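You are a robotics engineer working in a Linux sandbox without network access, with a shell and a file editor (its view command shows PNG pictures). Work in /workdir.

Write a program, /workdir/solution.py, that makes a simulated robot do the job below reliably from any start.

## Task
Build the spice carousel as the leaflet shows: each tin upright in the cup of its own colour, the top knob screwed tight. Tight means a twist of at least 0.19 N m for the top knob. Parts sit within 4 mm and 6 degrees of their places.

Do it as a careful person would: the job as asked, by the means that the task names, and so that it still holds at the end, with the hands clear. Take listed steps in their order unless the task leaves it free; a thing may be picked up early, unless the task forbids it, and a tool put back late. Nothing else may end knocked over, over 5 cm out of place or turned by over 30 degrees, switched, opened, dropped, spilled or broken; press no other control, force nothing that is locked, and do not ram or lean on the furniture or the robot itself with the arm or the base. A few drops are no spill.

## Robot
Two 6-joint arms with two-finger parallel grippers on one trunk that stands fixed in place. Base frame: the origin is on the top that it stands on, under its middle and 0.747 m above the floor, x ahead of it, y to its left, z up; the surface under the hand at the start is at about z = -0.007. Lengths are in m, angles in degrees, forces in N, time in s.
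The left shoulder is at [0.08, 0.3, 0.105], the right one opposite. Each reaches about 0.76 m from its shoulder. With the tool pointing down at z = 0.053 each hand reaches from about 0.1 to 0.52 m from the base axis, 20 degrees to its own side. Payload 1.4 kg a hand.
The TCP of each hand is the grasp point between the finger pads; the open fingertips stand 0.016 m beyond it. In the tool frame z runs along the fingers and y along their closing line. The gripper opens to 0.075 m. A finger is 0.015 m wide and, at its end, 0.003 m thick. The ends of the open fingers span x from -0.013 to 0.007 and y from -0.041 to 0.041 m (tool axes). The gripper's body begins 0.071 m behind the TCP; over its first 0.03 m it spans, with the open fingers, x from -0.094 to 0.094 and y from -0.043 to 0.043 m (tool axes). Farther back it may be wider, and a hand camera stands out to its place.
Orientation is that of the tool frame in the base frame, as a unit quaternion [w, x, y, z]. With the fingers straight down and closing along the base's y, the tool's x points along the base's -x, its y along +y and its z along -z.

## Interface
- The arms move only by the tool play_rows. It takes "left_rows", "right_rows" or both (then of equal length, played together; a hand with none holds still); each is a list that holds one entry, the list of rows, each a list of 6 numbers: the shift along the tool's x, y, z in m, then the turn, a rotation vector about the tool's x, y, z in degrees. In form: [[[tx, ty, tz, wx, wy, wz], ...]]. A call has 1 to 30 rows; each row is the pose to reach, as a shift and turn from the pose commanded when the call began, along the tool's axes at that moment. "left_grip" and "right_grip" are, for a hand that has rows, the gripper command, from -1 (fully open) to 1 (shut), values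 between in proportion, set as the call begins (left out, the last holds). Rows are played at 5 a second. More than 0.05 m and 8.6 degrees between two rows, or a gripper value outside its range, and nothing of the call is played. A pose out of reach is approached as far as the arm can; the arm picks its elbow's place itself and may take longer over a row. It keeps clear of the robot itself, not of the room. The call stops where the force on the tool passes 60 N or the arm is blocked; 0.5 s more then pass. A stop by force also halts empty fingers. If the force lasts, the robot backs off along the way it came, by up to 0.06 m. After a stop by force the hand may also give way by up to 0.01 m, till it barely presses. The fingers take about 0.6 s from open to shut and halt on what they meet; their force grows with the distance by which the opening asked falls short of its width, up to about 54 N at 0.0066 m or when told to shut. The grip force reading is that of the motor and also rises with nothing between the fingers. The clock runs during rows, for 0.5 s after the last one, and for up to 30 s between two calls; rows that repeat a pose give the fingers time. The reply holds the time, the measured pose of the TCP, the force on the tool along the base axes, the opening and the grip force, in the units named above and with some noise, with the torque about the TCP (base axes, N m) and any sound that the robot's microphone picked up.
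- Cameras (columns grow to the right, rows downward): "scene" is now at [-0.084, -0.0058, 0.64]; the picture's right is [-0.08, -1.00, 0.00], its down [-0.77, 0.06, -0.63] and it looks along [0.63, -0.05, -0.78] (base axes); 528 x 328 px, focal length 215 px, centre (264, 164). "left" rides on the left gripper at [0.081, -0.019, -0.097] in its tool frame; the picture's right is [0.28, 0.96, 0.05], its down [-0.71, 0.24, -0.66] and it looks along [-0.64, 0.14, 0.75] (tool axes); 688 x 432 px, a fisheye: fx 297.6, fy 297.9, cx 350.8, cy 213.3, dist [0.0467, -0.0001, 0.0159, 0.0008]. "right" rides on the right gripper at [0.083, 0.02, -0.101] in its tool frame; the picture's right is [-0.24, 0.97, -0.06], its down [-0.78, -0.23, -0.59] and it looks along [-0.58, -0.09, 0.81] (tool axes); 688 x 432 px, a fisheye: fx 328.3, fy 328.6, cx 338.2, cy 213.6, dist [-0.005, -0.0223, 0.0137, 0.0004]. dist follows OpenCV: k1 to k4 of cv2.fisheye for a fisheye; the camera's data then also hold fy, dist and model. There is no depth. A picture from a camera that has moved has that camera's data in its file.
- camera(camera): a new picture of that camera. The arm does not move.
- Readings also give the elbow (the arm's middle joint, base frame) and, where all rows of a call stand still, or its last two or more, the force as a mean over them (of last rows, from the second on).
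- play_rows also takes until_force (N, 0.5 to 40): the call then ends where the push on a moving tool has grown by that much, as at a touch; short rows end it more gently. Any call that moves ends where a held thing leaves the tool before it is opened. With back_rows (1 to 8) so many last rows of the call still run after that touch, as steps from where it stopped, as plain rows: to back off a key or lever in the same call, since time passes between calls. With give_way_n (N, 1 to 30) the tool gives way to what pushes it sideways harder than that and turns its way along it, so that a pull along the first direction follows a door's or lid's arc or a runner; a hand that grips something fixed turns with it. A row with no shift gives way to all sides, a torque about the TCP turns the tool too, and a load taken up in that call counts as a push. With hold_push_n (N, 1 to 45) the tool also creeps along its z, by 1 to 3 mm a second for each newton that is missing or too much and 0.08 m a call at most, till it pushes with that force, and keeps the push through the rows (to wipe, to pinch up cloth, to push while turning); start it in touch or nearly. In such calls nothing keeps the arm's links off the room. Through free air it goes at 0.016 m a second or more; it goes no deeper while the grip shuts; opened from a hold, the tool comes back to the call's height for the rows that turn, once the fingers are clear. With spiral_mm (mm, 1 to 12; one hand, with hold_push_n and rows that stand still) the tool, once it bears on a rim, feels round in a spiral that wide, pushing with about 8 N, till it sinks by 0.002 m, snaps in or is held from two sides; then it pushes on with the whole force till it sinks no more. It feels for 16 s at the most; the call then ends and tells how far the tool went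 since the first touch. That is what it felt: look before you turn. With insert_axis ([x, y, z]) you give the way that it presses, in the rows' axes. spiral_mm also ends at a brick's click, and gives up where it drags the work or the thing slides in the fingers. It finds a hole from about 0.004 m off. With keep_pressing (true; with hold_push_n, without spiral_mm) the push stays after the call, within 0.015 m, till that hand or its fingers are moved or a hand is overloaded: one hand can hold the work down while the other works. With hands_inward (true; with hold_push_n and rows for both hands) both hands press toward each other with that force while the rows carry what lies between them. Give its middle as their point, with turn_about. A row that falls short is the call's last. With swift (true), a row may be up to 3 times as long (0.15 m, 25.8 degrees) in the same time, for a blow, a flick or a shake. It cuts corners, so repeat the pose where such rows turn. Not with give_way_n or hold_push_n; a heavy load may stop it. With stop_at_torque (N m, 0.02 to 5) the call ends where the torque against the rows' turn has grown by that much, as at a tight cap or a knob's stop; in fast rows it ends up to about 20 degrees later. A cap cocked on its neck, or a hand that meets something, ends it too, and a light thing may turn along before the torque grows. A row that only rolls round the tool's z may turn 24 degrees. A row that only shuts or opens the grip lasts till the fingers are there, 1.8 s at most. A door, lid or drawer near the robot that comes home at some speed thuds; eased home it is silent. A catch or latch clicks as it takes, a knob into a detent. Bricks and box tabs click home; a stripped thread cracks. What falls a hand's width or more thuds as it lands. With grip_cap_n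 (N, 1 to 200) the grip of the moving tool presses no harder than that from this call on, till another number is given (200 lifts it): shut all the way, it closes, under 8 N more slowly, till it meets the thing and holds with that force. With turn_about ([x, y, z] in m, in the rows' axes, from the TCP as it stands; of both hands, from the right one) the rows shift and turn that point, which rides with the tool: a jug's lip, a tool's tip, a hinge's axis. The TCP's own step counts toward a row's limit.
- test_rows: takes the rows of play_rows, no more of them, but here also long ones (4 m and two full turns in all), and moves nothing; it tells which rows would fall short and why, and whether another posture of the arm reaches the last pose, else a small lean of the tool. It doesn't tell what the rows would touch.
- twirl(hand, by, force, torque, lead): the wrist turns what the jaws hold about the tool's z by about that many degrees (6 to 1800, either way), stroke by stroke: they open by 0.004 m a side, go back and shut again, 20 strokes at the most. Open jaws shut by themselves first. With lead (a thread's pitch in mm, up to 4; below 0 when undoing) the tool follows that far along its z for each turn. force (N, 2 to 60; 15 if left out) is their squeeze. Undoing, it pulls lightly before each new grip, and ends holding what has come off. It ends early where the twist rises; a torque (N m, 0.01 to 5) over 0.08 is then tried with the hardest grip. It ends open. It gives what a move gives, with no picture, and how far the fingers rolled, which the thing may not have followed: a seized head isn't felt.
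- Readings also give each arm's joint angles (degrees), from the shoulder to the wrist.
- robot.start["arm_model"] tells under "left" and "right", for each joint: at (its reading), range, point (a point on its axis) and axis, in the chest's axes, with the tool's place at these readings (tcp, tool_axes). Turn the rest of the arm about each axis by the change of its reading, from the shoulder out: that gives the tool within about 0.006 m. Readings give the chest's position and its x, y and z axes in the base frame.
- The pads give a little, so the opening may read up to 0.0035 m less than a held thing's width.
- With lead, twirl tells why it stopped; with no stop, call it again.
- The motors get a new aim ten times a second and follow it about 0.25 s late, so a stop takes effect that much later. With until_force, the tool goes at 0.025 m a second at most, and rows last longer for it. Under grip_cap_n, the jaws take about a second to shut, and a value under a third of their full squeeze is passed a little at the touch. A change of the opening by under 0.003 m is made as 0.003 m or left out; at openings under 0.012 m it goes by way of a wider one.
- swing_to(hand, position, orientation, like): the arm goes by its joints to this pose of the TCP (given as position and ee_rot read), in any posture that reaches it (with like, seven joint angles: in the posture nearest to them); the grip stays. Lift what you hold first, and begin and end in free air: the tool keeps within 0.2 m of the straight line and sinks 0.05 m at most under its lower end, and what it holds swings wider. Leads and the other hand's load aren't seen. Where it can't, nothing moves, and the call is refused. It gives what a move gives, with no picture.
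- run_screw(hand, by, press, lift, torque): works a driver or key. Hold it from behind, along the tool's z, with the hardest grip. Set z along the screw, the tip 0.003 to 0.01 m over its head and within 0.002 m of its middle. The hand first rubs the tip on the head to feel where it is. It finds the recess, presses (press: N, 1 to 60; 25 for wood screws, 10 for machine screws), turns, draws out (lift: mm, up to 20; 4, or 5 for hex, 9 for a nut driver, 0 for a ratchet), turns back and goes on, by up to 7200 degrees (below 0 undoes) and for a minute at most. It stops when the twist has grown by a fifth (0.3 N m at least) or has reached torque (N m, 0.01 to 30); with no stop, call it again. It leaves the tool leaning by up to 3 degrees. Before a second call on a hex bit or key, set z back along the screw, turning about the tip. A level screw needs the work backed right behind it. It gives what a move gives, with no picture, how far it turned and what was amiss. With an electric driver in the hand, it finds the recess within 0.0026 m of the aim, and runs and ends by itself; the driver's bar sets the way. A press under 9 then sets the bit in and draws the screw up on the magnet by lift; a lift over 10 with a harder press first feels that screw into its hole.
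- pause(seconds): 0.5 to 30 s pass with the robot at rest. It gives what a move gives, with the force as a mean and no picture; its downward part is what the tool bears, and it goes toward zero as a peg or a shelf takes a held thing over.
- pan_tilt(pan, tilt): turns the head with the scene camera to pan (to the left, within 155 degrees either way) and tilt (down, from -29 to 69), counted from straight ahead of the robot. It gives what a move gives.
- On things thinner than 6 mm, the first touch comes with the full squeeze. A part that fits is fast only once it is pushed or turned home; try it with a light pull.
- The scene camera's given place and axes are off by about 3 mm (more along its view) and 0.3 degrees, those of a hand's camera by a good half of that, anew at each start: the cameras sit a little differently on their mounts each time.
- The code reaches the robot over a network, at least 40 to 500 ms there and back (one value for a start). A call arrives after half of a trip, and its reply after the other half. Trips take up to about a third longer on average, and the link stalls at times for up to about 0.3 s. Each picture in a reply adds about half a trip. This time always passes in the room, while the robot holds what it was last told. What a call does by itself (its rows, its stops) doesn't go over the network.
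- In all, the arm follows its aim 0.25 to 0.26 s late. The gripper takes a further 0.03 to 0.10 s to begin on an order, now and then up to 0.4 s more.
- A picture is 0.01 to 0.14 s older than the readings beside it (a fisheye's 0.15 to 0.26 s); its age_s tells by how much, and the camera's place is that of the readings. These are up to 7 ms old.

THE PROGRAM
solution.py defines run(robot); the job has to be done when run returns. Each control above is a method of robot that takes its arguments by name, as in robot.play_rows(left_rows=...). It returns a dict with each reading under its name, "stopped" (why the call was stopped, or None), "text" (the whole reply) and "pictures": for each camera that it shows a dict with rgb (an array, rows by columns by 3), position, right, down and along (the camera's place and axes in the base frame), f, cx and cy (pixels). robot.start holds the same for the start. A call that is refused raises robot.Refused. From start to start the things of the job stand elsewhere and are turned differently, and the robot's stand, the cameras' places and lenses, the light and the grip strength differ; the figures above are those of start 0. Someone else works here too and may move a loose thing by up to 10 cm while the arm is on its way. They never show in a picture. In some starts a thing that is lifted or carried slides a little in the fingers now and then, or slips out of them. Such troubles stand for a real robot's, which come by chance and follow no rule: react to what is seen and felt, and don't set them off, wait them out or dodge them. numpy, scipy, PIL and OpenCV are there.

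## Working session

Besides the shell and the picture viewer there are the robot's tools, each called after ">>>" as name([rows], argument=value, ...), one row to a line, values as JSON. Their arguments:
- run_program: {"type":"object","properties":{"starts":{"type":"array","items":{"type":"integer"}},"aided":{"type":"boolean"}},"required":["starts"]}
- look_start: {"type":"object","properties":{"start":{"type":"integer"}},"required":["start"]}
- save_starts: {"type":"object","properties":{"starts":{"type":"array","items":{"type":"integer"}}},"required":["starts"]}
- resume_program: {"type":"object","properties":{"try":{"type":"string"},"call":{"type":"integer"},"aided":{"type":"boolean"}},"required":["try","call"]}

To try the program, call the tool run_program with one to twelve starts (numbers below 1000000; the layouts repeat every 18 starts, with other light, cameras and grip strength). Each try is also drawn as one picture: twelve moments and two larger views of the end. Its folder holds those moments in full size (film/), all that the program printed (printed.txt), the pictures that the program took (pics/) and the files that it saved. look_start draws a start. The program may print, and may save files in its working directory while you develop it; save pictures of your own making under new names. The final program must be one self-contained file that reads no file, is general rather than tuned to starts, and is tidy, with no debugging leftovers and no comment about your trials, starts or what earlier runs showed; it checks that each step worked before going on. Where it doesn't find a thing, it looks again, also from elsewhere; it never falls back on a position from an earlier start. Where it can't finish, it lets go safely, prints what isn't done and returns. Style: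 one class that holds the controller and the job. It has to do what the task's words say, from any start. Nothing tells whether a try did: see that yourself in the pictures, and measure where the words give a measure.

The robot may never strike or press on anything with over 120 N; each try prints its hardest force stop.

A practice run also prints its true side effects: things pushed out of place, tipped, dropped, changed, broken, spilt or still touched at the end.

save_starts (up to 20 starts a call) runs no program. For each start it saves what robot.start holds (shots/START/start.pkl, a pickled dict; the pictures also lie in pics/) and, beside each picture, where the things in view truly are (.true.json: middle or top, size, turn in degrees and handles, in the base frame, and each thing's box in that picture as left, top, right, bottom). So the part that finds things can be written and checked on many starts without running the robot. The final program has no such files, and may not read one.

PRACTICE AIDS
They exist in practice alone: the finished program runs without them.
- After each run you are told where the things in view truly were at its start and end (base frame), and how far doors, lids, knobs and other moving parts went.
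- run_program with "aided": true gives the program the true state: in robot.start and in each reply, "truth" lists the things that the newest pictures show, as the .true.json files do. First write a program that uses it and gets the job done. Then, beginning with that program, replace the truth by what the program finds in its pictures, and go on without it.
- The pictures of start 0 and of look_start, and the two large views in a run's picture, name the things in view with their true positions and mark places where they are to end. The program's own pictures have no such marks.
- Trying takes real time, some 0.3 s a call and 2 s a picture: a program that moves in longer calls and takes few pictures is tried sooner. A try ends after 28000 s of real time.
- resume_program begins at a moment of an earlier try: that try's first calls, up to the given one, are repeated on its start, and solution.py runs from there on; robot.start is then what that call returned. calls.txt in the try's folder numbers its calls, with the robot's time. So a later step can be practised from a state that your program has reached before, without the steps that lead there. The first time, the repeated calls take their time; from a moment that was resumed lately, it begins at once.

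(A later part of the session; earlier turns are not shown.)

```bash
cd /workdir && ls && wc -l src/*.py && cat src/h_job.py
```

```text
__pycache__
dev
lay.py
mk.sh
o.sh
o2.sh
o3.sh
pics
runs
shots
solution.py
src
start0
   225 src/a_head.py
   179 src/a_shapes.py
    56 src/b_init.py
   138 src/c_motion.py
   259 src/d_track.py
   221 src/e_find.py
   195 src/f_plan.py
   402 src/g_hand.py
   235 src/h_job.py
    95 src/x_debug.py
  2005 total

    # ------------------------------------------------------------ the job

    def all_found(self):
        return len(self.known()) == len(self.parts)

    def inspect(self, arm, point, distance, side):
        """Looks at a point with a hand's camera from this side (degrees). Gives the picture, or None."""
        aim = self.viewpoint(arm, point, distance, side)
        if aim is None:
            return None
        self.travel(arm, aim)
        view = self.look(arm)
        if arm.aligned:
            self.find(view)
        return view

    def look_round(self, point, distance):
        """Gives pictures of a point from one side after another, with the nearer hand first."""
        for arm in sorted(self.arms, key=lambda arm: norm(point - arm.shoulder[:3, 3])):
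            for side in (-60, 60):
                view = self.inspect(arm, point, distance, side)
                if view:
                    yield view

    def confirm(self, part):
        """Looks from other directions at a part that was found, and drops it if they don't show it there."""
        views = []
        for view in self.look_round(self.place_of(part), 0.26):
            views.append(view)
            if part.sure or part.pose is None:
                return
        part.sure = all(self.seen(view, part) for view in views if part.name in view.match)
        if not part.sure:
            part.refuted.append(self.place_of(part))
            part.pose = None

    def survey(self):
        """Finds all parts with the head's camera, matches the hands' cameras to it, and searches with those."""
        self.searches += 1
        for arm in self.arms:
            self.park(arm)
        for pan in (3, 38, -35):
            self.read(self.robot.pan_tilt(pan=pan, tilt=58))
            self.glance()
        self.read(self.robot.pan_tilt(pan=6, tilt=56))
        if len(self.known()) < 4:
            raise RuntimeError("the parts can't be found")
        for arm in self.arms[::-1]:
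            if not arm.aligned:
                foot = arm.shoulder[:3, 3] * [1, 1, 0]
                way = np.mean([self.place_of(part) for part in self.known()], 0) - foot
                for bearing, side in ((0, 0), (-20, 25), (25, -25)):
                    self.inspect(arm, foot + turn(2, bearing * DEG)[:3, :3] @ way * 0.36 / norm(way), 0.33, side)
        for part in self.parts.values():
            for point in part.missed[:-3:-1]:
                views = self.look_round(point, 0.3)
                while part.pose is None and next(views, None):
                    pass
        points = grid((0.05, 0.22, 0.45), np.arange(-0.54, 0.7, 0.2), [0])
        hidden = grid(*self.MAP, [0])[self.votes.ravel() == 0]
        for point in sorted(points, key=lambda point: -(norm(hidden - point, axis=1) < 0.1).sum()):
            if not self.all_found():
                self.inspect(self.left if point[1] > 0 else self.right, point, 0.3, 200 * (self.whim() - self.whim()))
        for arm in self.arms:
            self.park(arm)
        if self.glance():
            self.name_tins(self.picture(self.head))

    def due(self):
        return next((self.parts[name] for name in ORDER if not self.parts[name].done), None)

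    def arms_for(self, part):
        if part.name != "knob":
            return self.arms
        return [max(self.arms, key=lambda arm: np.ptp(self.strokes(arm, 38 * DEG)) + 0.01 * arm.side)]

    def in_the_way(self):
        """A part that stands so near the post that the large turntable would touch it or shut it in."""
        carousel = self.carousel()
        for part in self.known():
            if part.holder is None and part.name in ORDER[2:] and self.due().name == "large turntable":
                gap = norm(self.place_of(part)[:2] - carousel[:2]) - carousel[2] - SHAPES[part.kind].radius * self.size
                if gap < 0.009 or gap < 0.04 and not self.plan_pick(
                        part, self.arms, GRIPS["tin"][3], solids=np.vstack([self.obstacles(part), carousel])):
                    return part
        return None

    def neighbours(self, part):
        """The loose parts that stand close to a part, the nearest first."""
        gaps = {other.name: norm(self.place_of(other)[:2] - self.grip_point(part)[:2]) - SHAPES[other.kind].radius
                for other in self.known() if other.holder is None and other is not part and other is not self.base}
        return [self.parts[name] for name in sorted(gaps, key=gaps.get) if gaps[name] < 0.065]

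    def fetch(self, part):
        """Picks a part up, if it can with a grip that also suits its seat; else what hems it in."""
        part.by_ends = False
        plan = self.due() is part and self.upright(part) and self.plan_pick(
            part, self.arms_for(part), GRIPS[part.kind][3], onward=True)
        if plan and part.name in STACK and norm(plan[0].post_seen_at - self.place_of(self.base)) > 0.008:
            for side in (-50, 50):
                self.inspect(plan[0], self.place_of(self.base, 0.11), 0.25, side)
            plan[0].post_seen_at = self.place_of(self.base)
            return
        if self.on_post(part):
            plan = plan or self.plan_pick(part, self.arms, (50, 54, 56))
        elif not self.upright(part):
            plan = self.plan_pick(part, self.arms, (48, -42, 52, -48, 42, -36))
        plan = plan or self.plan_pick(part, self.arms, self.PITCHES)
        if not plan and self.lying(part):
            part.by_ends = True
            plan = self.plan_pick(part, self.arms, self.PITCHES)
        if plan:
            return self.pick(plan[0], part, plan[1])
        for other in self.neighbours(part):
            other.by_ends = self.lying(other)
            plan = self.plan_pick(other, self.arms, self.PITCHES)
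            if plan:
                return self.pick(plan[0], other, plan[1])
        self.unreached += 1
        if part.holder is None and self.unreached % 7 == 0:
            self.forget(part)
        raise RuntimeError("no hand can reach the %s" % part.name)

    def review(self, part):
        """Looks from all sides at a part that was let go on the carousel, and takes it anew unless it sits right."""
        self.doubt(part, spread(part.kind == "tin", 2, 2, 2))
        sightings = 0
        for arm in sorted(self.arms, key=lambda arm: arm.parked):
            for side in (-40, 40, 0):
                view = sightings < 2 and self.inspect(arm, self.place_of(part), 0.22, side)
                if view and part.kind == "tin" and not self.seen(view, part) and self.find_tipped(view, part):
                    return
                sightings += bool(view and self.spot_seated(view, part))
        part.done = sightings > 0 and self.sits_right(part) and (self.tight or part.name != "knob")
        if not sightings or self.height_over_seat(part) < -6 * MM:
            self.forget(part)
        elif not part.done:
            self.fetch(part)

    def deliver(self, arm, part):
        """Brings the held part to its seat, or sets it down if it is not due or the grip does not serve."""
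        self.check_hold(arm)
        if self.on_post(part):
            return self.bring_home(arm, part)
        if part.by_ends:
            return self.set_down(arm, part)
        grip = aim_of(inv(part.pose))
        part.tries += 1
        serves = part.tries < 4 and abs(grip[4] / DEG - np.array(GRIPS[part.kind][3])).min() < 12
        if serves and self.due() is part and arm in self.arms_for(part) and not self.in_the_way():
            aim, ease = self.seat_aim(arm, part, grip)
            if ease > 0.6 * self.enough:
                return self.insert(arm, part, aim)
        self.set_down(arm, part)

    def step(self):
        """Does the next thing that is needed."""
        due = self.due()
        held = [(arm, part) for arm in self.arms for part in self.load_of(arm)]
        seats_known = all(self.parts[name].pose is not None for name in ("base", *CUPS))
        aligned = self.left.aligned and self.right.aligned
        doubtful = [part for part in self.known() if not part.sure and part.holder is None]
        if held and seats_known:
            self.deliver(*held[0])
        elif due.holder and not held:
            self.review(due)
        elif aligned and doubtful:
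            self.confirm(max(doubtful, key=lambda part: self.place_of(part)[1]))
        elif aligned and self.all_found():
            self.fetch(self.in_the_way() or due)
        else:
            self.survey()
            if not self.all_found():
                if due.pose is None and due.tries:
                    self.attach(due, self.seat_of(due).holder, shift(self.seat_of(due).point), np.zeros(6))
                raise RuntimeError("not all parts can be found")

    def withdraw(self):
        """Sets down what is held and takes the hands out of the way."""
        for arm in self.arms:
            self.check_hold(arm)
            for part in self.load_of(arm):
                if self.on_post(part):
                    self.leave_in_seat(part)
                    self.let_go(arm, part)
                else:
                    self.set_down(arm, part)
            self.park(arm)

    def attempt(self, action):
        try:
            action()
        except (RuntimeError, ValueError, self.robot.Refused) as trouble:
            self.setbacks += 1
            print("Trying again:", trouble)

    def rise(self):
        for arm in self.arms:
            self.take_over(arm)
            self.slide(arm, self.polar_aim(arm, 0, 0.4, 0.3, 0, 48), 1)

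    def assemble(self):
        """Puts in all parts that are due, as far as it can, and takes the hands away."""
        for part in (self.parts[name] for name in ORDER):
            self.setbacks = self.searches = 0
            for _ in range(40):
                if self.due() is part and self.searches < 8:
                    self.attempt(self.step)
        for _ in range(6):
            self.attempt(self.withdraw)

    def audit(self):
        """Takes a last look at the upper tins, among which the hands have worked. One that is missed is due again."""
        view = self.picture(self.head)
        self.measure(view, self.known())
        for tin in self.load_of(self.parts["small turntable"]):
            self.spot_seat(view, tin)
            tin.done = view.match.get(tin.name, 0) > 1.25 * self.MATCH

    def build(self):
        self.rise()
        self.assemble()
        if not self.due():
            self.audit()
            self.assemble()
        left = [name for name in ORDER if not self.parts[name].done]
        if left:
            print("Not done:", ", ".join(left))
        else:
            print("The carousel is built. The knob was tightened with %.2f N m." % max(self.twists))


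def run(robot):
    CarouselBuilder(robot).build()
```

```bash
cd /workdir && cat src/e_find.py
```

```text
    # ------------------------------------------------------------ finding the parts

    @staticmethod
    def off_table(view):
        """1 where a picture lacks the table's green, or is darker than a shadow on it."""
        red, yellow, light = np.moveaxis(tint(cv2.GaussianBlur(view.rgb, (0, 0), 0.8), view.ground.mean()), -1, 0)
        ground = tint(view.ground, GROUND)
        return np.float32((red > np.maximum(0.52, -2 * light - 0.1) * ground[0]) | (abs(yellow - ground[1]) > 0.085))

    def unexplained(self, view):
        """1 where a picture shows neither the robot nor a known part."""
        mask = view.frame.copy()
        dome = np.vstack([ring(12), ring(12)[:, [0, 2, 1]], ring(12)[:, [2, 0, 1]]])
        bodies = [ball[:3] + dome * ball[3] for ball in view.balls]
        bodies += [np.vstack([ring(20) * radius + [x, y, z] for z in (foot, top)])
                   for x, y, radius, foot, top in self.obstacles()]
        for points in bodies:
            if moved(inv(view.pose), points)[:, 2].min() > 0.02:
                cv2.fillConvexPoly(mask, cv2.convexHull(pixels(view, points).round().astype(np.int32)), 0)
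        return mask

    def map_table(self, view):
        """Notes where the table is, and where the leaflet or the table's far edge begins."""
        xs, ys = self.MAP
        at = pixels(view, grid(xs, ys, [0])).reshape(len(xs), len(ys), 2)
        self.votes += sample(self.unexplained(view) * (1 - 2 * self.off_table(view)), at)
        beyond = ndimage.median_filter(self.votes - 0.1 * (xs[:, None] > 0.6), 5) < 0
        self.table = ~ndimage.maximum_filter(ndimage.minimum_filter(beyond, (25, 19), mode="nearest"), (25, 19))
        ahead = self.table[xs > 0.35]
        self.front = np.where(ahead[0] & ~ahead[-1], np.maximum(xs[xs > 0.35][ahead.argmin(0)], 0.5), 9)

    def on_table(self, points, margin=0):
        cells = [np.interp(points[:, k], axis, np.arange(len(axis))).round().astype(int)
                 for k, axis in enumerate(self.MAP)]
        return ndimage.minimum_filter(self.table, 2 * margin + 1)[cells[0], cells[1]]

    def sightings(self, view, kind, free, size):
        """The poses on the table in which this kind of part fits a picture's edges best."""
        shape, eye = ROUND_SHAPES[kind], view.pose[:3, 3]
        may_have_fallen = self.setbacks and kind in TALL
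        inside = colour_patch(shape, eye, True)[::2] * size * [1, 1, 0.4 if may_have_fallen else 1]
        step = 0.003 if shape.radius < 0.05 else 0.004
        places = grid(*[np.arange(axis[0], axis[-1], step) for axis in self.MAP], [0])
        places = places[self.on_table(places) & (norm(abs(places) - SHOULDER, axis=1) < 0.7)]
        unlike = free * (self.off_table(view) - 0.5)
        places = places[sample(unlike, pixels(view, places[:, None] + inside)).sum(1) > 0.9]
        grain = cv2.GaussianBlur(view.grain, (0, 0), 0.5 if view.camera is self.head else 1.5)
        facing = shift(places) @ turn(2, np.arctan2(*(eye - places)[:, 1::-1].T))
        for rank, stance in enumerate(stances(shape, size)[:None if may_have_fallen else 1]):
            poses, seen_from = facing @ stance, (inv(stance) @ [0.4, 0, 0.5, 1])[:3]
            points, tangents = outline(shape, seen_from)
            every = len(points) // 60 + 1 | 1
            at, normals = pixels_and_normals(view, moved(poses, points[::every] * size),
                                             tangents[::every] @ poses[:, :3, :3].transpose(0, 2, 1))
            shown = sample(free, at)
            match = (agreement(grain, at, normals) * shown).mean(1) / (0.7 * shown.mean(1) + 0.3) - 0.04 * (rank > 0)
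            for _ in range(4 if rank else 16):
                if match.max(initial=0) > 0.25:
                    best = match.argmax()
                    at = pixels(view, moved(poses[best], colour_patch(shape, seen_from, not rank) * size))
                    middle = places[best] + [0, 0, 0.7 * inside[0, 2]]
                    yield SimpleNamespace(
                        kind=kind, pose=poses[best], size=size, match=match[best],
                        colour=np.median(sample(view.rgb, at)[sample(free, at) >= np.median(sample(free, at))], 0),
                        spot=eye + (middle - eye) * eye[2] / (eye[2] - middle[2]))
                    match[norm(places - places[best], axis=1) < 0.025] = 0

    @staticmethod
    def worth_of(view, sighting, part):
        """How likely a sighting is this part: by outline and colour, and near but not at where it was missed."""
        away = np.array([norm(sighting.pose[:2, 3] - place[:2]) for place in part.missed])
        refuted = sum(norm(sighting.pose[:2, 3] - place[:2]) < 0.025 for place in part.refuted)
        return (sighting.match - (part.kind != sighting.kind) - 0.12 * refuted
                - 0.012 * colour_misfit(view, sighting.colour, part.name) ** 2 * (part.name not in CUPS)
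                - (0.2 * away.min() + 0.05 * (away < 0.015).sum() if part.missed else 0))

    def find(self, view):
        """Looks in a picture for the parts whose place is not known, the large ones first."""
        small = ["tin", "ball race", "spacer", "knob", "collar"]
        for kinds in (["base"], ["large turntable"], ["small turntable"], small):
            wanted = [part for part in self.parts.values() if part.pose is None and part.kind in kinds]
            if not wanted:
                continue
            free = self.unexplained(view)
            sizes = (0.94, 0.98, 1.02, 1.06) if self.cov[self.SIZE, self.SIZE] > 0.03 ** 2 else [self.size]
            things = []
            for sighting in sorted((sighting for kind in kinds if any(part.kind == kind for part in wanted)
                                    for size in sizes for sighting in self.sightings(view, kind, free, size)),
                                   key=lambda sighting: -sighting.match):
                sighting.worth = [self.worth_of(view, sighting, part) for part in wanted]
                same = [thing for thing in things if norm(thing[0].spot - sighting.spot) < 0.03]
                same[0].append(sighting) if same else things.append([sighting])
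            worth = np.array([np.max([sighting.worth for sighting in thing], 0) for thing in things])
            worth = np.maximum(worth.reshape(-1, len(wanted)) - self.FOUND, 0)
            for row, column in zip(*linear_sum_assignment(-worth)):
                if worth[row, column] > 0:
                    part, best = wanted[column], max(things[row], key=lambda sighting: sighting.worth[column])
                    self.state[self.SIZE] = best.size
                    self.attach(part, None, best.pose, spread(3, 0, 0, 20 * (part.name in CUPS)))
                    part.sure, part.found_from = False, view.pose[:3, 3]
            wanted = [part for part in wanted if part.pose is not None]
            self.measure(view, wanted)
            for part in wanted:
                if not self.seen(view, part) or part.name in CUPS and not self.name_cups(view, part):
                    part.pose = None

    def find_tipped(self, view, tin):
        """Looks for a tin that has tipped over at its cup. Unless its flank shows plainly, nothing changes."""
        shape, seat = SHAPES["tin"], self.seat_of(tin)
        middle = shift([0, 0, shape.height * self.size / 2])
        places = seat.point + grid(*[np.arange(-0.045, 0.046, 0.003)] * 2, [0.03])
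        for other in [seat.holder] + self.load_of(seat.holder):
            places = places[(norm((places - self.place_of(other))[:, :2], axis=1) > 0.035) | (other is tin)]
        grain, tries = cv2.GaussianBlur(view.grain, (0, 0), 1.5), []
        for tilt, heading in grid(range(60, 91, 10), range(0, 360, 10)) * DEG:
            poses = shift(places) @ turn(2, heading) @ turn(1, tilt) @ inv(middle)
            eye = (inv(poses.mean(0)) @ view.pose)[:3, 3]
            points, tangents = outline(shape, eye)
            match = agreement(grain, *pixels_and_normals(view, moved(poses, points * self.size),
                                                         tangents @ poses[0, :3, :3].T)).mean(1)
            tries.append((match.max() * (abs(eye[2]) < 0.85 * norm(eye)), poses[match.argmax()]))
        before = tin.pose, self.cov.copy()
        for _, pose in sorted(tries, key=lambda each: -each[0])[:6]:
            self.attach(tin, seat.holder, pose, np.zeros(6))
            self.doubt(tin, spread(4, 4, 6, 0), middle)
            fit = self.fit(view, tin, None)
            if fit and fit.match > 0.7 and fit.share > 0.6 and not self.update([fit]) and tin.pose[2, 2] < 0.6:
                self.attach(tin, None, self.frame_of(tin), spread(3, 3, 2, 2))
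                tin.sure, tin.found_from = False, view.pose[:3, 3]
                return True
        tin.pose, self.cov = before
        return False

    def name_cups(self, view, turntable):
        """A turntable's outline repeats with each cup: settles its turn by the colours. Tells if that is sure."""
        places = cup_places(turntable.name)
        turns = turn(2, np.arange(len(places)) * 2 * np.pi / len(places))
        misfit = np.zeros(len(places))
        for k, (name, place) in enumerate(places.items()):
            tin = self.parts[name]
            height = SHAPES["tin"].height / MM if tin.holder is turntable else CUP_HEIGHT
            points = moved(self.scaled(turntable), (place + ring(12) * 15 + [0, 0, height + 1]) * MM)
            points = points[self.in_sight(view, points, None)]
            if len(points) > 5:
                colour = np.median(sample(view.rgb, pixels(view, points)), 0)
                misfit += np.roll([min(colour_misfit(view, colour, other), 9) for other in places], -k)
        best, second = np.argsort(misfit)[:2]
        sure = misfit[second] - misfit[best] > 4
        if sure and best:
            self.attach(turntable, turntable.holder, self.frame_of(turntable) @ inv(turns[best]), spread(2, 0, 0, 2))
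        return sure

    def name_tins(self, view):
        """Settles by the colours of their lids which of the loose tins is which."""
        tins, colours = [], []
        for tin in self.known():
            if tin.kind == "tin" and tin.holder is None and self.upright(tin):
                lid = moved(self.scaled(tin), colour_patch(SHAPES["tin"], None, True))
                if self.in_sight(view, lid, tin).mean() > 0.7:
                    tins.append(tin)
                    colours.append(np.median(sample(view.rgb, pixels(view, lid)), 0))
        if tins:
            _, order = linear_sum_assignment([colour_misfit(view, colours, tin.name) for tin in tins])
            for tin, (pose, index) in zip(tins, [(tins[k].pose, tins[k].index) for k in order]):
                tin.pose, tin.index = pose, index

    def load_of(self, holder):
        """The known parts that a hand or a part carries."""
        return [part for direct in self.known() if direct.holder is holder for part in [direct] + self.load_of(direct)]

    def refit(self, view, part, deviations, about=np.eye(4)):
        """Searches for a part and its load in a wider range. If they are not there, nothing changes."""
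        cov = self.cov.copy()
        self.doubt(part, deviations, about)
        found = self.measure(view, [part] + self.load_of(part), together=True)
        if not found:
            self.cov = cov
        return found

    def glance(self):
        """Takes a scene picture, and follows what has been moved. Tells whether all is as it was."""
        view = self.picture(self.head)
        before = {part.name: self.place_of(part) for part in self.known() if part.holder is None}
        carousel = [self.base] + self.load_of(self.base)
        self.measure(view, self.known())
        missing = view.missing
        for part in missing:
            if part.holder is None and not self.load_of(part):
                if not self.refit(view, part, spread(4, 0, 0, 5 * (part.name in CUPS))) and self.vacated(view, part):
                    self.forget(part)
        if len(carousel) > 1 and sum(part.done for part in missing) > sum(self.seen(view, part) for part in carousel):
            self.refit(view, self.base, spread(50, 0, 0, 0))
        if len(self.known()) < len(self.parts):
            self.map_table(view)
            self.find(view)
        return all(self.parts[name].pose is not None and norm(self.place_of(self.parts[name]) - place) < 0.008
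                   for name, place in before.items())

    def vacated(self, view, part):
        """Whether a picture shows bare table where some of a part should be."""
        shape = ROUND_SHAPES[part.kind]
        face = moved(self.scaled(part), ring(16) * 0.7 * shape.radius + [0, 0, shape.core[0, 4]])
        face = face[self.in_sight(view, face, part)]
        return sample(self.off_table(view), pixels(view, face)).sum() < len(face) - 3

    def look(self, arm):
        """Takes a picture with a hand's camera and measures all that it shows."""
        view = self.picture(arm)
        for part in self.known():
            if part.done and part.name in CUPS:
                self.doubt(part, spread(0.1, 0, 0.2, 0.7))
        if arm.aligned:
            self.measure(view, self.known())
        elif sum(self.edges_of(view, part)[2] > 0.6 for part in self.known()) > 3:
            arm.aligned = self.measure(view, self.known(), together=True)
        for part in self.known():
            if not part.sure and self.seen(view, part):
                first, now = part.found_from - self.place_of(part), view.pose[:3, 3] - self.place_of(part)
                part.sure = norm(now) < 0.5 and first @ now < np.cos(20 * DEG) * norm(first) * norm(now)
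        return view
```

```bash
cd /workdir && ls runs/051_start165 | head -30; wc -l runs/051_start165/out.txt; grep -n -i "poppy\|not " runs/051_start165/out.txt | head -80
```

```text
calls.txt
film
film.png
log.pkl
out.txt
pics
printed.txt
solution.py
st0004.pkl
st0047.pkl
st0051.pkl
st0062.pkl
st0070.pkl
st0084.pkl
st0151.pkl
st0163.pkl
st0174.pkl
st0212.pkl
st0231.pkl
st0246.pkl
st0257.pkl
st0269.pkl
st0285.pkl
st0304.pkl
st0316.pkl
st0328.pkl
st0333.pkl
st0344.pkl
st0356.pkl
st0361.pkl
436 runs/051_start165/out.txt
195: 304  772 STEP poppy size 0.947 cpu 24
196: 304  772  pick left poppy (401 -175 43)(-70 38 0)
197: 314  809   spot poppy 0.53 #65 E(1.0 0.4 0.4)t0 
198: 316  812   together left poppy False 0.38
199: 316  812   spot poppy 0.38 #66 E(1.0 0.4 0.4)t0 
200: 316  812  forget poppy (401 -175 0)
201:Trying again: the poppy is not where it was
202: 316  812 STEP poppy size 0.947 cpu 25
203: 328  841 STEP poppy size 0.947 cpu 28
204: 328  841  confirm poppy E(1.0 0.0 0.4)t0
208: 333  858 STEP poppy size 0.947 cpu 28
209: 333  858  pick left poppy (401 -175 43)(-70 38 0)
210: 342  891   spot poppy 0.51 #75 E(0.8 0.3 0.5)t0 
211: 344  894   together left poppy False 0.40
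212: 344  894   spot poppy 0.40 #76 E(0.8 0.3 0.5)t0 
213: 344  894  forget poppy (401 -175 0)
214:Trying again: the poppy is not where it was
215: 344  894 STEP poppy size 0.947 cpu 29
216: 356  924 STEP poppy size 0.947 cpu 32
217: 356  924  confirm poppy E(0.9 0.2 0.5)t0
221: 361  940 STEP poppy size 0.947 cpu 33
222: 361  940  pick left poppy (401 -175 43)(-69 38 0)
223: 370  974   spot poppy 0.55 #85 E(0.9 0.3 0.5)t0 
224: 372  977   together left poppy False 0.41
225: 372  977   spot poppy 0.41 #86 E(0.9 0.3 0.5)t0 
226: 372  977  forget poppy (401 -175 0)
227:Trying again: the poppy is not where it was
228: 372  977 STEP poppy size 0.947 cpu 33
229: 384 1007 STEP poppy size 0.947 cpu 36
230: 384 1007  confirm poppy E(1.1 0.0 0.5)t0
234: 389 1023 STEP poppy size 0.947 cpu 37
235: 389 1023  pick left poppy (401 -175 43)(-68 38 0)
236: 398 1056   spot poppy 0.55 #95 E(0.9 0.2 0.6)t0 
237: 400 1060   together left poppy False 0.37
238: 400 1060   spot poppy 0.37 #96 E(0.9 0.2 0.6)t0 
239: 400 1060  forget poppy (401 -175 0)
240:Trying again: the poppy is not where it was
241: 400 1060 STEP poppy size 0.947 cpu 38
242: 412 1089 STEP poppy size 0.947 cpu 40
243: 412 1089  confirm poppy E(0.9 0.1 0.6)t0
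247: 417 1106 STEP poppy size 0.947 cpu 41
248: 417 1106  pick left poppy (401 -175 43)(-65 38 0)
249: 426 1139   spot poppy 0.52 #105 E(0.8 0.1 0.6)t0 
250: 428 1142   together left poppy False 0.39
251: 428 1142   spot poppy 0.39 #106 E(0.8 0.1 0.6)t0 
252: 428 1142  forget poppy (401 -175 0)
253:Trying again: the poppy is not where it was
254: 428 1142 STEP poppy size 0.947 cpu 42
255: 433 1161   find scene unknown ['poppy']
257: 440 1174 STEP poppy size 0.947 cpu 46
258: 440 1174  confirm poppy E(1.2 0.2 0.6)t0
262: 445 1190 STEP poppy size 0.947 cpu 46
263: 445 1190  pick left poppy (401 -175 43)(-68 38 0)
264: 454 1224   spot poppy 0.52 #115 E(1.0 0.2 0.5)t0 
265: 456 1226   together left poppy False 0.41
266: 456 1226   spot poppy 0.41 #116 E(1.0 0.3 0.5)t0 
267: 456 1226  forget poppy (401 -175 0)
268:Trying again: the poppy is not where it was
269: 456 1226 STEP poppy size 0.947 cpu 47
270: 461 1246   find scene unknown ['poppy']
330:Trying again: not all parts can be found
331: 605 1777 STEP poppy size 0.948 cpu 179
391:Trying again: not all parts can be found
392: 746 2274 STEP poppy size 0.948 cpu 308
433: 840 2628   together scene poppy True 0.67
435:Not done: poppy, oregano, garlic, spacer, small turntable, cumin, pepper, sumac, ginger, collar, knob
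```

```bash
cd /workdir && cat src/g_hand.py
```

```text
    # ------------------------------------------------------------ taking and placing

    def width_of(self, part):
        return self.size * (SHAPES[part.kind].height if part.by_ends else GRIPS[part.kind][1] * MM)

    def grip_point(self, part):
        height = SHAPES[part.kind].height / 2 if part.by_ends else GRIPS[part.kind][0] * MM / self.size
        return self.place_of(part, height)

    def seat_of(self, part):
        """What carries a part in the carousel, where its foot belongs, and how far over that it enters."""
        if part.kind == "tin":
            holder = next(self.parts[name] for name in CUPS if part.name in CUPS[name][0])
            place, depth = cup_places(holder.name)[part.name] * MM, CUP_HEIGHT * MM
        else:
            height = STACK[part.name] * MM
            holder, place, depth = self.base, (0, 0, height), SHAPES["base"].height - height
        return SimpleNamespace(holder=holder, point=(self.scaled(holder) @ [*place, 1])[:3], depth=depth * self.size)

    def seat_aim(self, arm, part, grip):
        seat = self.seat_of(part)
        heights = np.linspace(max(seat.depth - 0.05, 0), max(seat.depth + 0.025, 0.04), 3)
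        return self.best_aim(arm, part, [grip], seat.point, heights)

    def plan_pick(self, part, arms, pitches, point=None, onward=False, solids=None):
        """The best hand and aim to take a part, or None. With onward, the grip must also suit its seat."""
        best, best_worth = None, 0
        height = GRIPS[part.kind][0] * MM
        point = self.grip_point(part) - [0, 0, height] if point is None else point
        for arm in arms:
            for rank, pitch in enumerate(pitches):
                grip = np.array([0, 0, height, 0, pitch * DEG, 0])
                aim, ease = self.best_aim(arm, part, [grip], point, (0, 0.03, self.HOVER), solids)
                if onward and ease > self.enough:
                    ease = min(ease, self.seat_aim(arm, part, grip)[1])
                worth = ease - 0.03 * rank - 0.05 * arm.parked + self.whim()
                if ease > self.enough and worth > best_worth:
                    best, best_worth = (arm, aim), worth
        return best

    def spot(self, view, part, deviations, about=np.eye(4)):
        """Tells whether a picture shows a part where it should be, give or take these deviations."""
        return self.seen(view, part) or self.refit(view, part, deviations, about)

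    def spot_seat(self, view, part):
        """Follows a part's seat if the base has slid or the turntable has spun. Tells whether it is still there."""
        holder = self.seat_of(part).holder
        missing = holder in view.missing
        shown = [other for other in [holder] + self.load_of(holder) if other.name in view.match and other is not part]
        unseen = [other for other in shown if not self.seen(view, other)]
        if holder not in unseen and len(unseen) <= 0.4 * len(shown):
            return True
        if self.refit(view, holder, spread(5 * (holder is self.base), 0, 0, 12)):
            return True
        return self.refit(view, self.base, spread(10, 0, 0, 8)) or not missing

    def spot_seated(self, view, part):
        """Tells whether a picture shows a part anywhere on the post, or in or on its cup."""
        self.spot_seat(view, part)
        if part.kind != "tin":
            return self.spot(view, part, spread(1, 8, 2, 8)) or self.refit(view, part, spread(0, 60, 1, 8))
        # An empty cup looks a little like a tin that sits askew.
        return self.spot(view, part, spread(5, 8, 7, 0)) and (self.sits_right(part) or view.match[part.name] > 0.58)

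    def leave_in_seat(self, part):
        """Notes that a part is no longer held, and has sunk into its seat or stuck on the way."""
        seat, pose = self.seat_of(part), self.frame_of(part)
        aside, high = norm(pose[:2, 3] - seat.point[:2]) / MM, abs(pose[2, 3] - seat.point[2]) / MM
        self.attach(part, seat.holder, shift(seat.point) @ turn(2, np.arctan2(pose[1, 0], pose[0, 0])),
                    spread(2 if part.kind == "tin" else 0.5, 2 + high, 2, 4))
        self.doubt(self.base, spread(0.5 + 0.7 * aside, 0, 0, 0))
        self.doubt(seat.holder, spread(0, 0, 0, aside))

    def check_hold(self, arm):
        for part in self.load_of(arm):
            if arm.opening < self.width_of(part) - 0.011:
                if part is self.due() and norm(self.place_of(part)[:2] - self.seat_of(part).point[:2]) < 0.012:
                    self.leave_in_seat(part)
                else:
                    self.forget(part)
                self.set_jaws(arm, self.width_of(part) + 0.01)
                raise RuntimeError("the %s is not in the hand" % part.name)

    def grip_aim(self, part, aim):
        """The aim, turned like this one, that has a part between the pads."""
        yaw = aim[3] + self.lying(part) * wrap(4 * (self.heading(part) - aim[3])) / 4
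        return np.r_[self.grip_point(part), yaw, aim[4:]]

    def grasp(self, arm, part, aim):
        """Comes down the last bit on a part and takes hold of it."""
        self.creep(arm, self.grip_aim(part, aim), (0.014, 0), 1.2 * MM)
        if norm(self.lag(arm)) > 6 * MM:
            raise RuntimeError("the hand can't get to the %s" % part.name)
        pose = self.frame_of(part)
        self.set_jaws(arm, 0, GRIPS[part.kind][2])
        self.attach(part, arm, pose, spread(1, 0, 0.5 + min(norm(pose[:2, 2]) / DEG, 6), 1))
        self.doubt(part, 1.5 * self.SLIP, inv(part.pose) @ PAD)
        part.tries = self.unreached = 0
        self.check_hold(arm)

    def pick(self, arm, part, aim):
        self.set_jaws(arm, self.width_of(part) + self.SLACK)
        self.travel(arm, raised(aim, self.HOVER))
        for far in (True, False):
            view = self.look(arm)
            plain = part.name in view.match if far else part in view.missing
            if plain and not self.spot(view, part, spread(8, 0, 0, 4)):
                self.forget(part)
                raise RuntimeError("the %s is not where it was" % part.name)
            if far:
                self.creep(arm, self.grip_aim(part, aim), [0.035], 5 * MM)
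        self.grasp(arm, part, aim)
        if not self.on_post(part):
            self.slide(arm, raised(arm.aim, self.HOVER), 0.4)

    def watch(self, arm, part):
        """Measures how a part now lies in the hand, and all else in sight."""
        self.check_hold(arm)
        self.doubt(part, self.SLIP, inv(part.pose) @ PAD)
        view = self.look(arm)
        if not self.spot(view, part, 5 * self.SLIP, inv(part.pose) @ PAD):
            raise RuntimeError("the %s can't be seen in the hand" % part.name)
        return view

    @staticmethod
    def aim_for(arm, part, point):
        """The aim, at the present yaw, that sets the held part upright on a point."""
        return holding(aim_of(inv(part.pose)), point, arm.aim[3])

    def height_over_seat(self, part):
        return self.place_of(part)[2] - self.seat_of(part).point[2]

    def feel_in(self, arm, part, depth):
        """Lowers the held part lightly, and sways ever wider where it stops. Tells whether it went this far in."""
        height = self.seat_of(part).depth - depth
        self.slide(arm, raised(arm.aim, height - self.height_over_seat(part) + self.lag(arm)[2] - 5 * MM), 0.12)
        for sway in (2.5, 4, 5.5):
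            if self.height_over_seat(part) > height:
                self.wiggle(arm, part, 0, sway * MM)
        return self.height_over_seat(part) <= height

    def on_thread(self, arm, knob):
        """Whether a new picture shows the held knob straight on the post's tip, and not just tipped by it."""
        self.spot_seat(self.watch(arm, knob), knob)
        pose, seat = self.frame_of(knob), self.seat_of(knob)
        return (norm(pose[:2, 2]) < 8 * DEG and norm(pose[:2, 3] - seat.point[:2]) < 4 * MM
                and self.height_over_seat(knob) < seat.depth - 1.5 * MM)

    def enter(self, arm, part):
        """Starts the held part into its cup or onto the post. Where it stops short, tries round about."""
        offsets = np.vstack([np.zeros(3), ring(6)[[0, 3, 1, 4, 2, 5]], 2 * ring(10)[[0, 5, 1, 6, 9, 4, 2, 7, 8, 3]]])
        for attempt, offset in enumerate(offsets * 2.5 * MM):
            if not self.spot_seat(self.watch(arm, part), part):
                raise RuntimeError("the seat of the %s is not where it was" % part.name)
            seat = self.seat_of(part)
            mouth = seat.point + [0, 0, seat.depth] + turn(2, arm.aim[3])[:3, :3] @ offset
            self.creep(arm, self.aim_for(arm, part, mouth), (0.016, 0.009, 0.004)[min(attempt, 1):], 0.6 * MM)
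            if part.name == "knob":
                if self.feel_in(arm, part, 2.2 * MM) and self.on_thread(arm, part):
                    return
            elif self.feel_in(arm, part, 4.5 * MM):
                if part.name in STACK:
                    self.feel_in(arm, part, (THREAD + 3) * MM * self.size)
                return
            self.slide(arm, raised(arm.aim, 0.026), 0.3)
        raise RuntimeError("the %s does not go in" % part.name)

    def wiggle(self, arm, part, sink, sway):
        """Twists the held part to and fro about its axis, while it sinks and sways to all sides in a star."""
        phase = np.linspace(0, 2 * np.pi, 49)
        axis = self.place_of(part)
        star = turn(2, phase / 2 + self.random.uniform(0, 2 * np.pi))[:, :3, 0] * np.sin(3 * phase)[:, None]
        points = axis + sway * star - np.outer(np.minimum(phase / 4, 1), [0, 0, sink])
        aims = holding(arm.aim - np.r_[axis, 0, 0, 0], points, arm.aim[3] + 18 * DEG * np.sin(2 * phase))
        gaps, leeway = self.room(arm, aims, arm.opening, self.obstacles(part))
        aims = aims[(gaps >= min(gaps[-1] - 0.002, 0.003)) & (leeway >= min(leeway[-1], 0))]
        gaps = self.own_room(arm, self.commands_for(arm, aims, arm.push), arm.opening)
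        self.follow(arm, aims[gaps >= min(np.percentile(gaps, 60), 0.002)])

    def press_on(self, arm, part, left, gain, stalls):
        """One step of lowering: gives way to the side, and sinks plainly or, under a push, with a wiggle."""
        side = np.array(self.reply[arm.name + "_ft_force"][:2])
        arm.aim = arm.aim + np.r_[side / (norm(side) + 0.1) * np.clip(norm(side) - 3, 0, 1.5) * MM, 0, 0, 0, 0]
        stand = arm.aim, arm.trim, arm.push
        try:
            if arm.push:
                sink = np.clip(min(gain, left), 0, 0.012) + 3 * MM - self.lag(arm)[2]
                self.wiggle(arm, part, sink, np.clip(stalls - 1, 0, 3) * 2 * MM)
            else:
                self.slide(arm, raised(arm.aim, -min(left + 2 * MM, 0.009, 0.012 - self.lag(arm)[2])), 0.25)
        except RuntimeError:
            self.check_hold(arm)
            arm.aim, arm.trim, arm.push = stand

    def lower(self, arm, part, height):
        """Lowers the held part to this height over its seat. Where it catches or sits tight, twists and pushes."""
        stalls = gain = 0
        left = self.height_over_seat(part) - height
        for _ in range(70):
            pressing_home = arm.push and not height and gain > MM
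            if stalls > 8 or left < (-3 if pressing_home else 2.5 + 0.15 * min(stalls, 2) * arm.push) * MM:
                break
            self.press_on(arm, part, left, gain, stalls)
            gain = left - (self.height_over_seat(part) + self.FLEX * arm.push - height)
            stalls = stalls + 1 if gain < MM else 0
            if gain < min(0.007 if arm.push else 0.005, left - 2.5 * MM):
                arm.push = min(arm.push + 3, 6 if part.kind == "tin" else 21)
            elif gain > 0.014:
                arm.push = max(arm.push - 3, 0)
            left -= gain
        if arm.push:
            arm.push, rebound = 0, self.FLEX * arm.push
            self.slide(arm, raised(arm.aim, self.lag(arm)[2] + rebound - 2 * MM))
        return stalls <= 8

    def lean_back(self, arm, part):
        """Leans the hand round a part on the post so that it can pass the post's top. Gives how low it can go."""
        heights = np.r_[np.arange(self.height_over_seat(part), 0.005, -0.004), 0]
        aims = np.vstack([arm.aim] + [np.r_[arm.aim[:3], arm.aim[3] + yaw * DEG, pitch * DEG, arm.aim[5]]
                                      for yaw in range(-90, 91, 10) for pitch in (50, 53, 55, 56, 58)])
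        gaps, leeway = self.room(arm, raised(aims, heights[:, None] - heights[0]).reshape(-1, 6),
                                 self.width_of(part) + self.SLACK, self.obstacles(part))
        gaps = np.minimum.accumulate(np.minimum(gaps, 0.06 * leeway).reshape(len(heights), -1))
        free = (gaps > 0.003).sum(0)
        twisted = raised(aims, heights[::6, None, None] - heights[0]) + np.outer([-18, 18], np.eye(6)[3])[:, None] * DEG
        spare = self.own_room(arm, self.commands_for(arm, twisted.reshape(-1, 6), 12), arm.opening)
        spare = np.clip(spare, -0.03, 0.005).reshape(-1, len(aims)).mean(0)
        best = np.argmax(free + 200 * (np.clip(gaps[-1], 0.003, 0.007) + spare) - 3 * norm(aims - arm.aim, axis=1))
        if best:
            pose, before = self.frame_of(part), self.tool(arm) @ PAD
            self.set_jaws(arm, 0, 12)
            self.slide(arm, aims[best] + [0, 0, 0, 0, 2 * DEG, 0], 0.5)
            self.slide(arm, aims[best], 0.5)
            self.set_jaws(arm, 0, GRIPS[part.kind][2])
            pose = shift([0, 0, (self.tool(arm) @ PAD - before)[2, 3]]) @ pose @ turn(2, aims[best, 3] - aims[0, 3])
            self.attach(part, arm, pose, spread(1, 1, 1, 2))
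        return heights[min(free[best], len(heights) - 1)]

    def let_go(self, arm, part):
        """Opens the hand, draws back a little and looks."""
        self.set_jaws(arm, self.width_of(part) + 0.01)
        self.slide(arm, raised(arm.aim, 0.032), 0.3)
        return self.look(arm)

    def on_post(self, part):
        """Whether a part is so far down the post, or the knob on its thread, that it may not come off freely."""
        seat = self.seat_of(part)
        offset = self.place_of(part) - seat.point - [0, 0, seat.depth]
        depth = (2.5 if part.name == "knob" else 16) * MM
        return part.name in STACK and norm(offset[:2]) < 0.012 and offset[2] < -depth

    def sits_right(self, part):
        pose = self.frame_of(part)
        return norm(pose[:3, 3] - self.seat_of(part).point) < 3.3 * MM and norm(pose[:2, 2]) < 5 * DEG

    def bring_home(self, arm, part):
        """Takes the held part down into its seat, lets go and sees whether it sits right."""
        if part.name == "knob":
            return self.screw(arm, part)
        seat = self.seat_of(part)
        height = max(seat.depth - 0.05, 0)
        if not self.lower(arm, part, height) and not self.on_post(part):
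            self.wiggle(arm, part, -0.018, 0)
            self.slide(arm, raised(arm.aim, 0.025), 0.3)
            raise RuntimeError("the %s catches on its way down" % part.name)
        upper = arm.aim
        for again in range(3):
            if again:
                self.grasp(arm, part, arm.aim)
            self.lower(arm, part, self.lean_back(arm, part) if height and not again else 0)
            self.leave_in_seat(part)
            seen = self.spot_seated(self.let_go(arm, part), part)
            part.done = seen and self.sits_right(part)
            if part.done or not seen or part.kind == "tin":
                break
        if arm.aim[2] < upper[2]:
            self.slide(arm, raised(arm.aim, upper[2] - arm.aim[2]), 0.6)
        self.slide(arm, raised(upper, max(seat.point[2] + seat.depth + 0.032, arm.aim[2] + 0.008) - upper[2]), 0.6)

    def insert(self, arm, part, aim):
        self.travel(arm, raised(aim, self.seat_of(part).depth + 0.025))
        self.enter(arm, part)
        self.bring_home(arm, part)

    def choose_spot(self, arm, part, grips):
        """A free spot and aim that suit these grips; at best one from which the part can go on to its seat."""
        tried, choice = [], None
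        for spot in self.free_spots(part):
            if len(tried) < 110 and norm(spot - arm.shoulder[:3, 3]) < 0.62 and all(
                    norm(spot - other) > 0.035 for other in tried):
                tried.append(spot)
                aim, ease = self.best_aim(arm, part, grips, spot, (0, 0.03, self.HOVER))
                if ease > self.enough:
                    if self.plan_pick(part, self.arms_for(part), GRIPS[part.kind][3], spot, onward=self.due() is part):
                        return spot, aim
                    choice = choice or (spot, aim)
        return choice

    def lay_down(self, arm, part, pitches):
        """Lays the held part on its side with the first of these pitches, where the next one can take it again."""
        height = SHAPES[part.kind].radius * self.size
        choice = self.choose_spot(arm, part, [np.array([0, 0, height, 0, pitch, 0]) for pitch in pitches])
        if choice is None or abs(pitches[0]) > 56 * DEG or part.kind not in TALL:
            raise RuntimeError("there is no place to set the %s down" % part.name)
        self.travel(arm, raised(choice[1], self.HOVER))
        self.creep(arm, choice[1], (0.03, 0.006), 3 * MM)
        self.slide(arm, raised(arm.aim, -0.009), 0.15)
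        self.forget(part)
        self.let_go(arm, part)
        self.slide(arm, raised(arm.aim, 0.04))
        self.find(self.look(arm))

    def set_down(self, arm, part):
        """Stands the held part on a free spot, or lays it there if the grip does not allow that."""
        if part.by_ends:
            return self.lay_down(arm, part, [10 * DEG])
        grip = aim_of(inv(part.pose))
        choice = self.choose_spot(arm, part, [grip])
        if choice is None:
            way = np.sign(grip[4])
            return self.lay_down(arm, part, [grip[4] - way * 90 * DEG, (3 - 45 * way) * DEG])
        spot, aim = choice
        self.travel(arm, raised(aim, self.HOVER))
        self.watch(arm, part)
        self.creep(arm, self.aim_for(arm, part, spot), (0.03, 0.006), 3 * MM)
        self.slide(arm, raised(arm.aim, -0.009), 0.15)
        self.attach(part, None, shift(spot) @ turn(2, np.arctan2(*self.frame_of(part)[1::-1, 0])), spread(2, 0, 0, 3))
        if not self.spot(self.let_go(arm, part), part, spread(6, 0, 0, 8)):
            self.forget(part)
        self.slide(arm, raised(arm.aim, 0.04))

    # ------------------------------------------------------------ the knob

    def strokes(self, arm, pitch):
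        """The least and the greatest yaw between which a hand can turn the knob."""
        knob = self.parts["knob"]
        point = self.seat_of(knob).point
        yaws = np.arctan2(*(point - arm.shoulder[:3, 3])[1::-1]) + np.arange(-65, 66, 5) * DEG
        aims = holding(np.array([0, 0, GRIPS["knob"][0] * MM, 0, pitch, 0]), point, yaws)
        runs, _ = ndimage.label(self.ease(arm, aims, (0, 0.018), self.width_of(knob) + self.SLACK,
                                          self.obstacles(knob)) > self.enough)
        if not runs.any():
            return 0, 0
        return yaws[runs == np.bincount(runs)[1:].argmax() + 1][[0, -1]]

    def twist(self, arm, step):
        """Turns a hand clockwise by a small step (degrees). Gives the twist that is then read."""
        self.slide(arm, arm.aim - [0, 0, 0, step * DEG, 0, 0])
        return self.reply[arm.name + "_torque"][2]

    @property
    def tight(self):
        """Whether the knob has borne twice the twist asked for, or that twist in many of the noisy readings."""
        return max(self.twists) > 2 * self.TIGHT or sum(twist > self.TIGHT for twist in self.twists) > 20

    def tighten(self, arm, knob, last):
        """Turns on by small steps until the knob is tight, runs free or the stroke ends. Tells if it ran free.

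        Steps with open jaws first show the joints' own friction. A push keeps the base from turning along.
        """
        self.set_jaws(arm, self.width_of(knob) + 0.008)
        friction = np.mean([self.twist(arm, 1) for _ in range(8)][2:])
        self.set_jaws(arm, 0)
        steps, arm.push = 0, 6
        try:
            while wrap(arm.aim[3] - last) > 0 and not self.tight:
                self.twists.append(self.twist(arm, 0.6 if self.twists[-1] > 0.15 else 1.2) - friction)
                steps += 1
                if steps > 25 and np.mean(self.twists[-8:]) < 0.001 * steps:
                    return True
        finally:
            arm.push = 0
            self.slide(arm, arm.aim)
        return False

    def screw(self, arm, knob):
        """Screws the held knob down stroke by stroke, and tightens it."""
        pitch = np.clip(arm.aim[4], 32 * DEG, 46 * DEG)
        last, first = self.strokes(arm, pitch)
        free, self.twists = True, [0]
        for _ in range(60):
            end = np.r_[arm.aim[:2], arm.aim[2] - 0.002, last, arm.aim[4:]]
            free = free and self.slide(arm, end, 1, stop_at_torque=0.12)
            if not free and wrap(arm.aim[3] - last) > min(25 * DEG, (first - last) / 2):
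                free = self.tighten(arm, knob, last)
            self.set_jaws(arm, self.width_of(knob) + 0.011)
            if knob.holder is arm:
                self.attach(knob, self.base, shift(self.seat_of(knob).point + [0, 0, self.height_over_seat(knob)]),
                            spread(0.4, 2, 0.5, 0))
            if not self.tight:
                self.slide(arm, np.r_[self.place_of(knob, GRIPS["knob"][0] * MM), first, pitch, 0], 1)
            self.doubt(knob, spread(0, 0.7, 0, 0))
            self.doubt(self.base, spread(0.3, 0, 0, 0.5))
            view = self.look(arm)
            if view.match.get(knob.name, 0) < self.MATCH / 2 and not self.refit(view, knob, spread(3, 4, 5, 0)):
                raise RuntimeError("the knob can't be seen on the post")
            if self.tight:
                return self.slide(arm, raised(np.r_[arm.aim[:3], (first + last) / 2, 46 * DEG, 0], 0.035))
            self.creep(arm, np.r_[self.place_of(knob, GRIPS["knob"][0] * MM), first, pitch, 0], [0], 1.2 * MM)
            self.set_jaws(arm, 0, 18)
        raise RuntimeError("the knob does not get tight")
```

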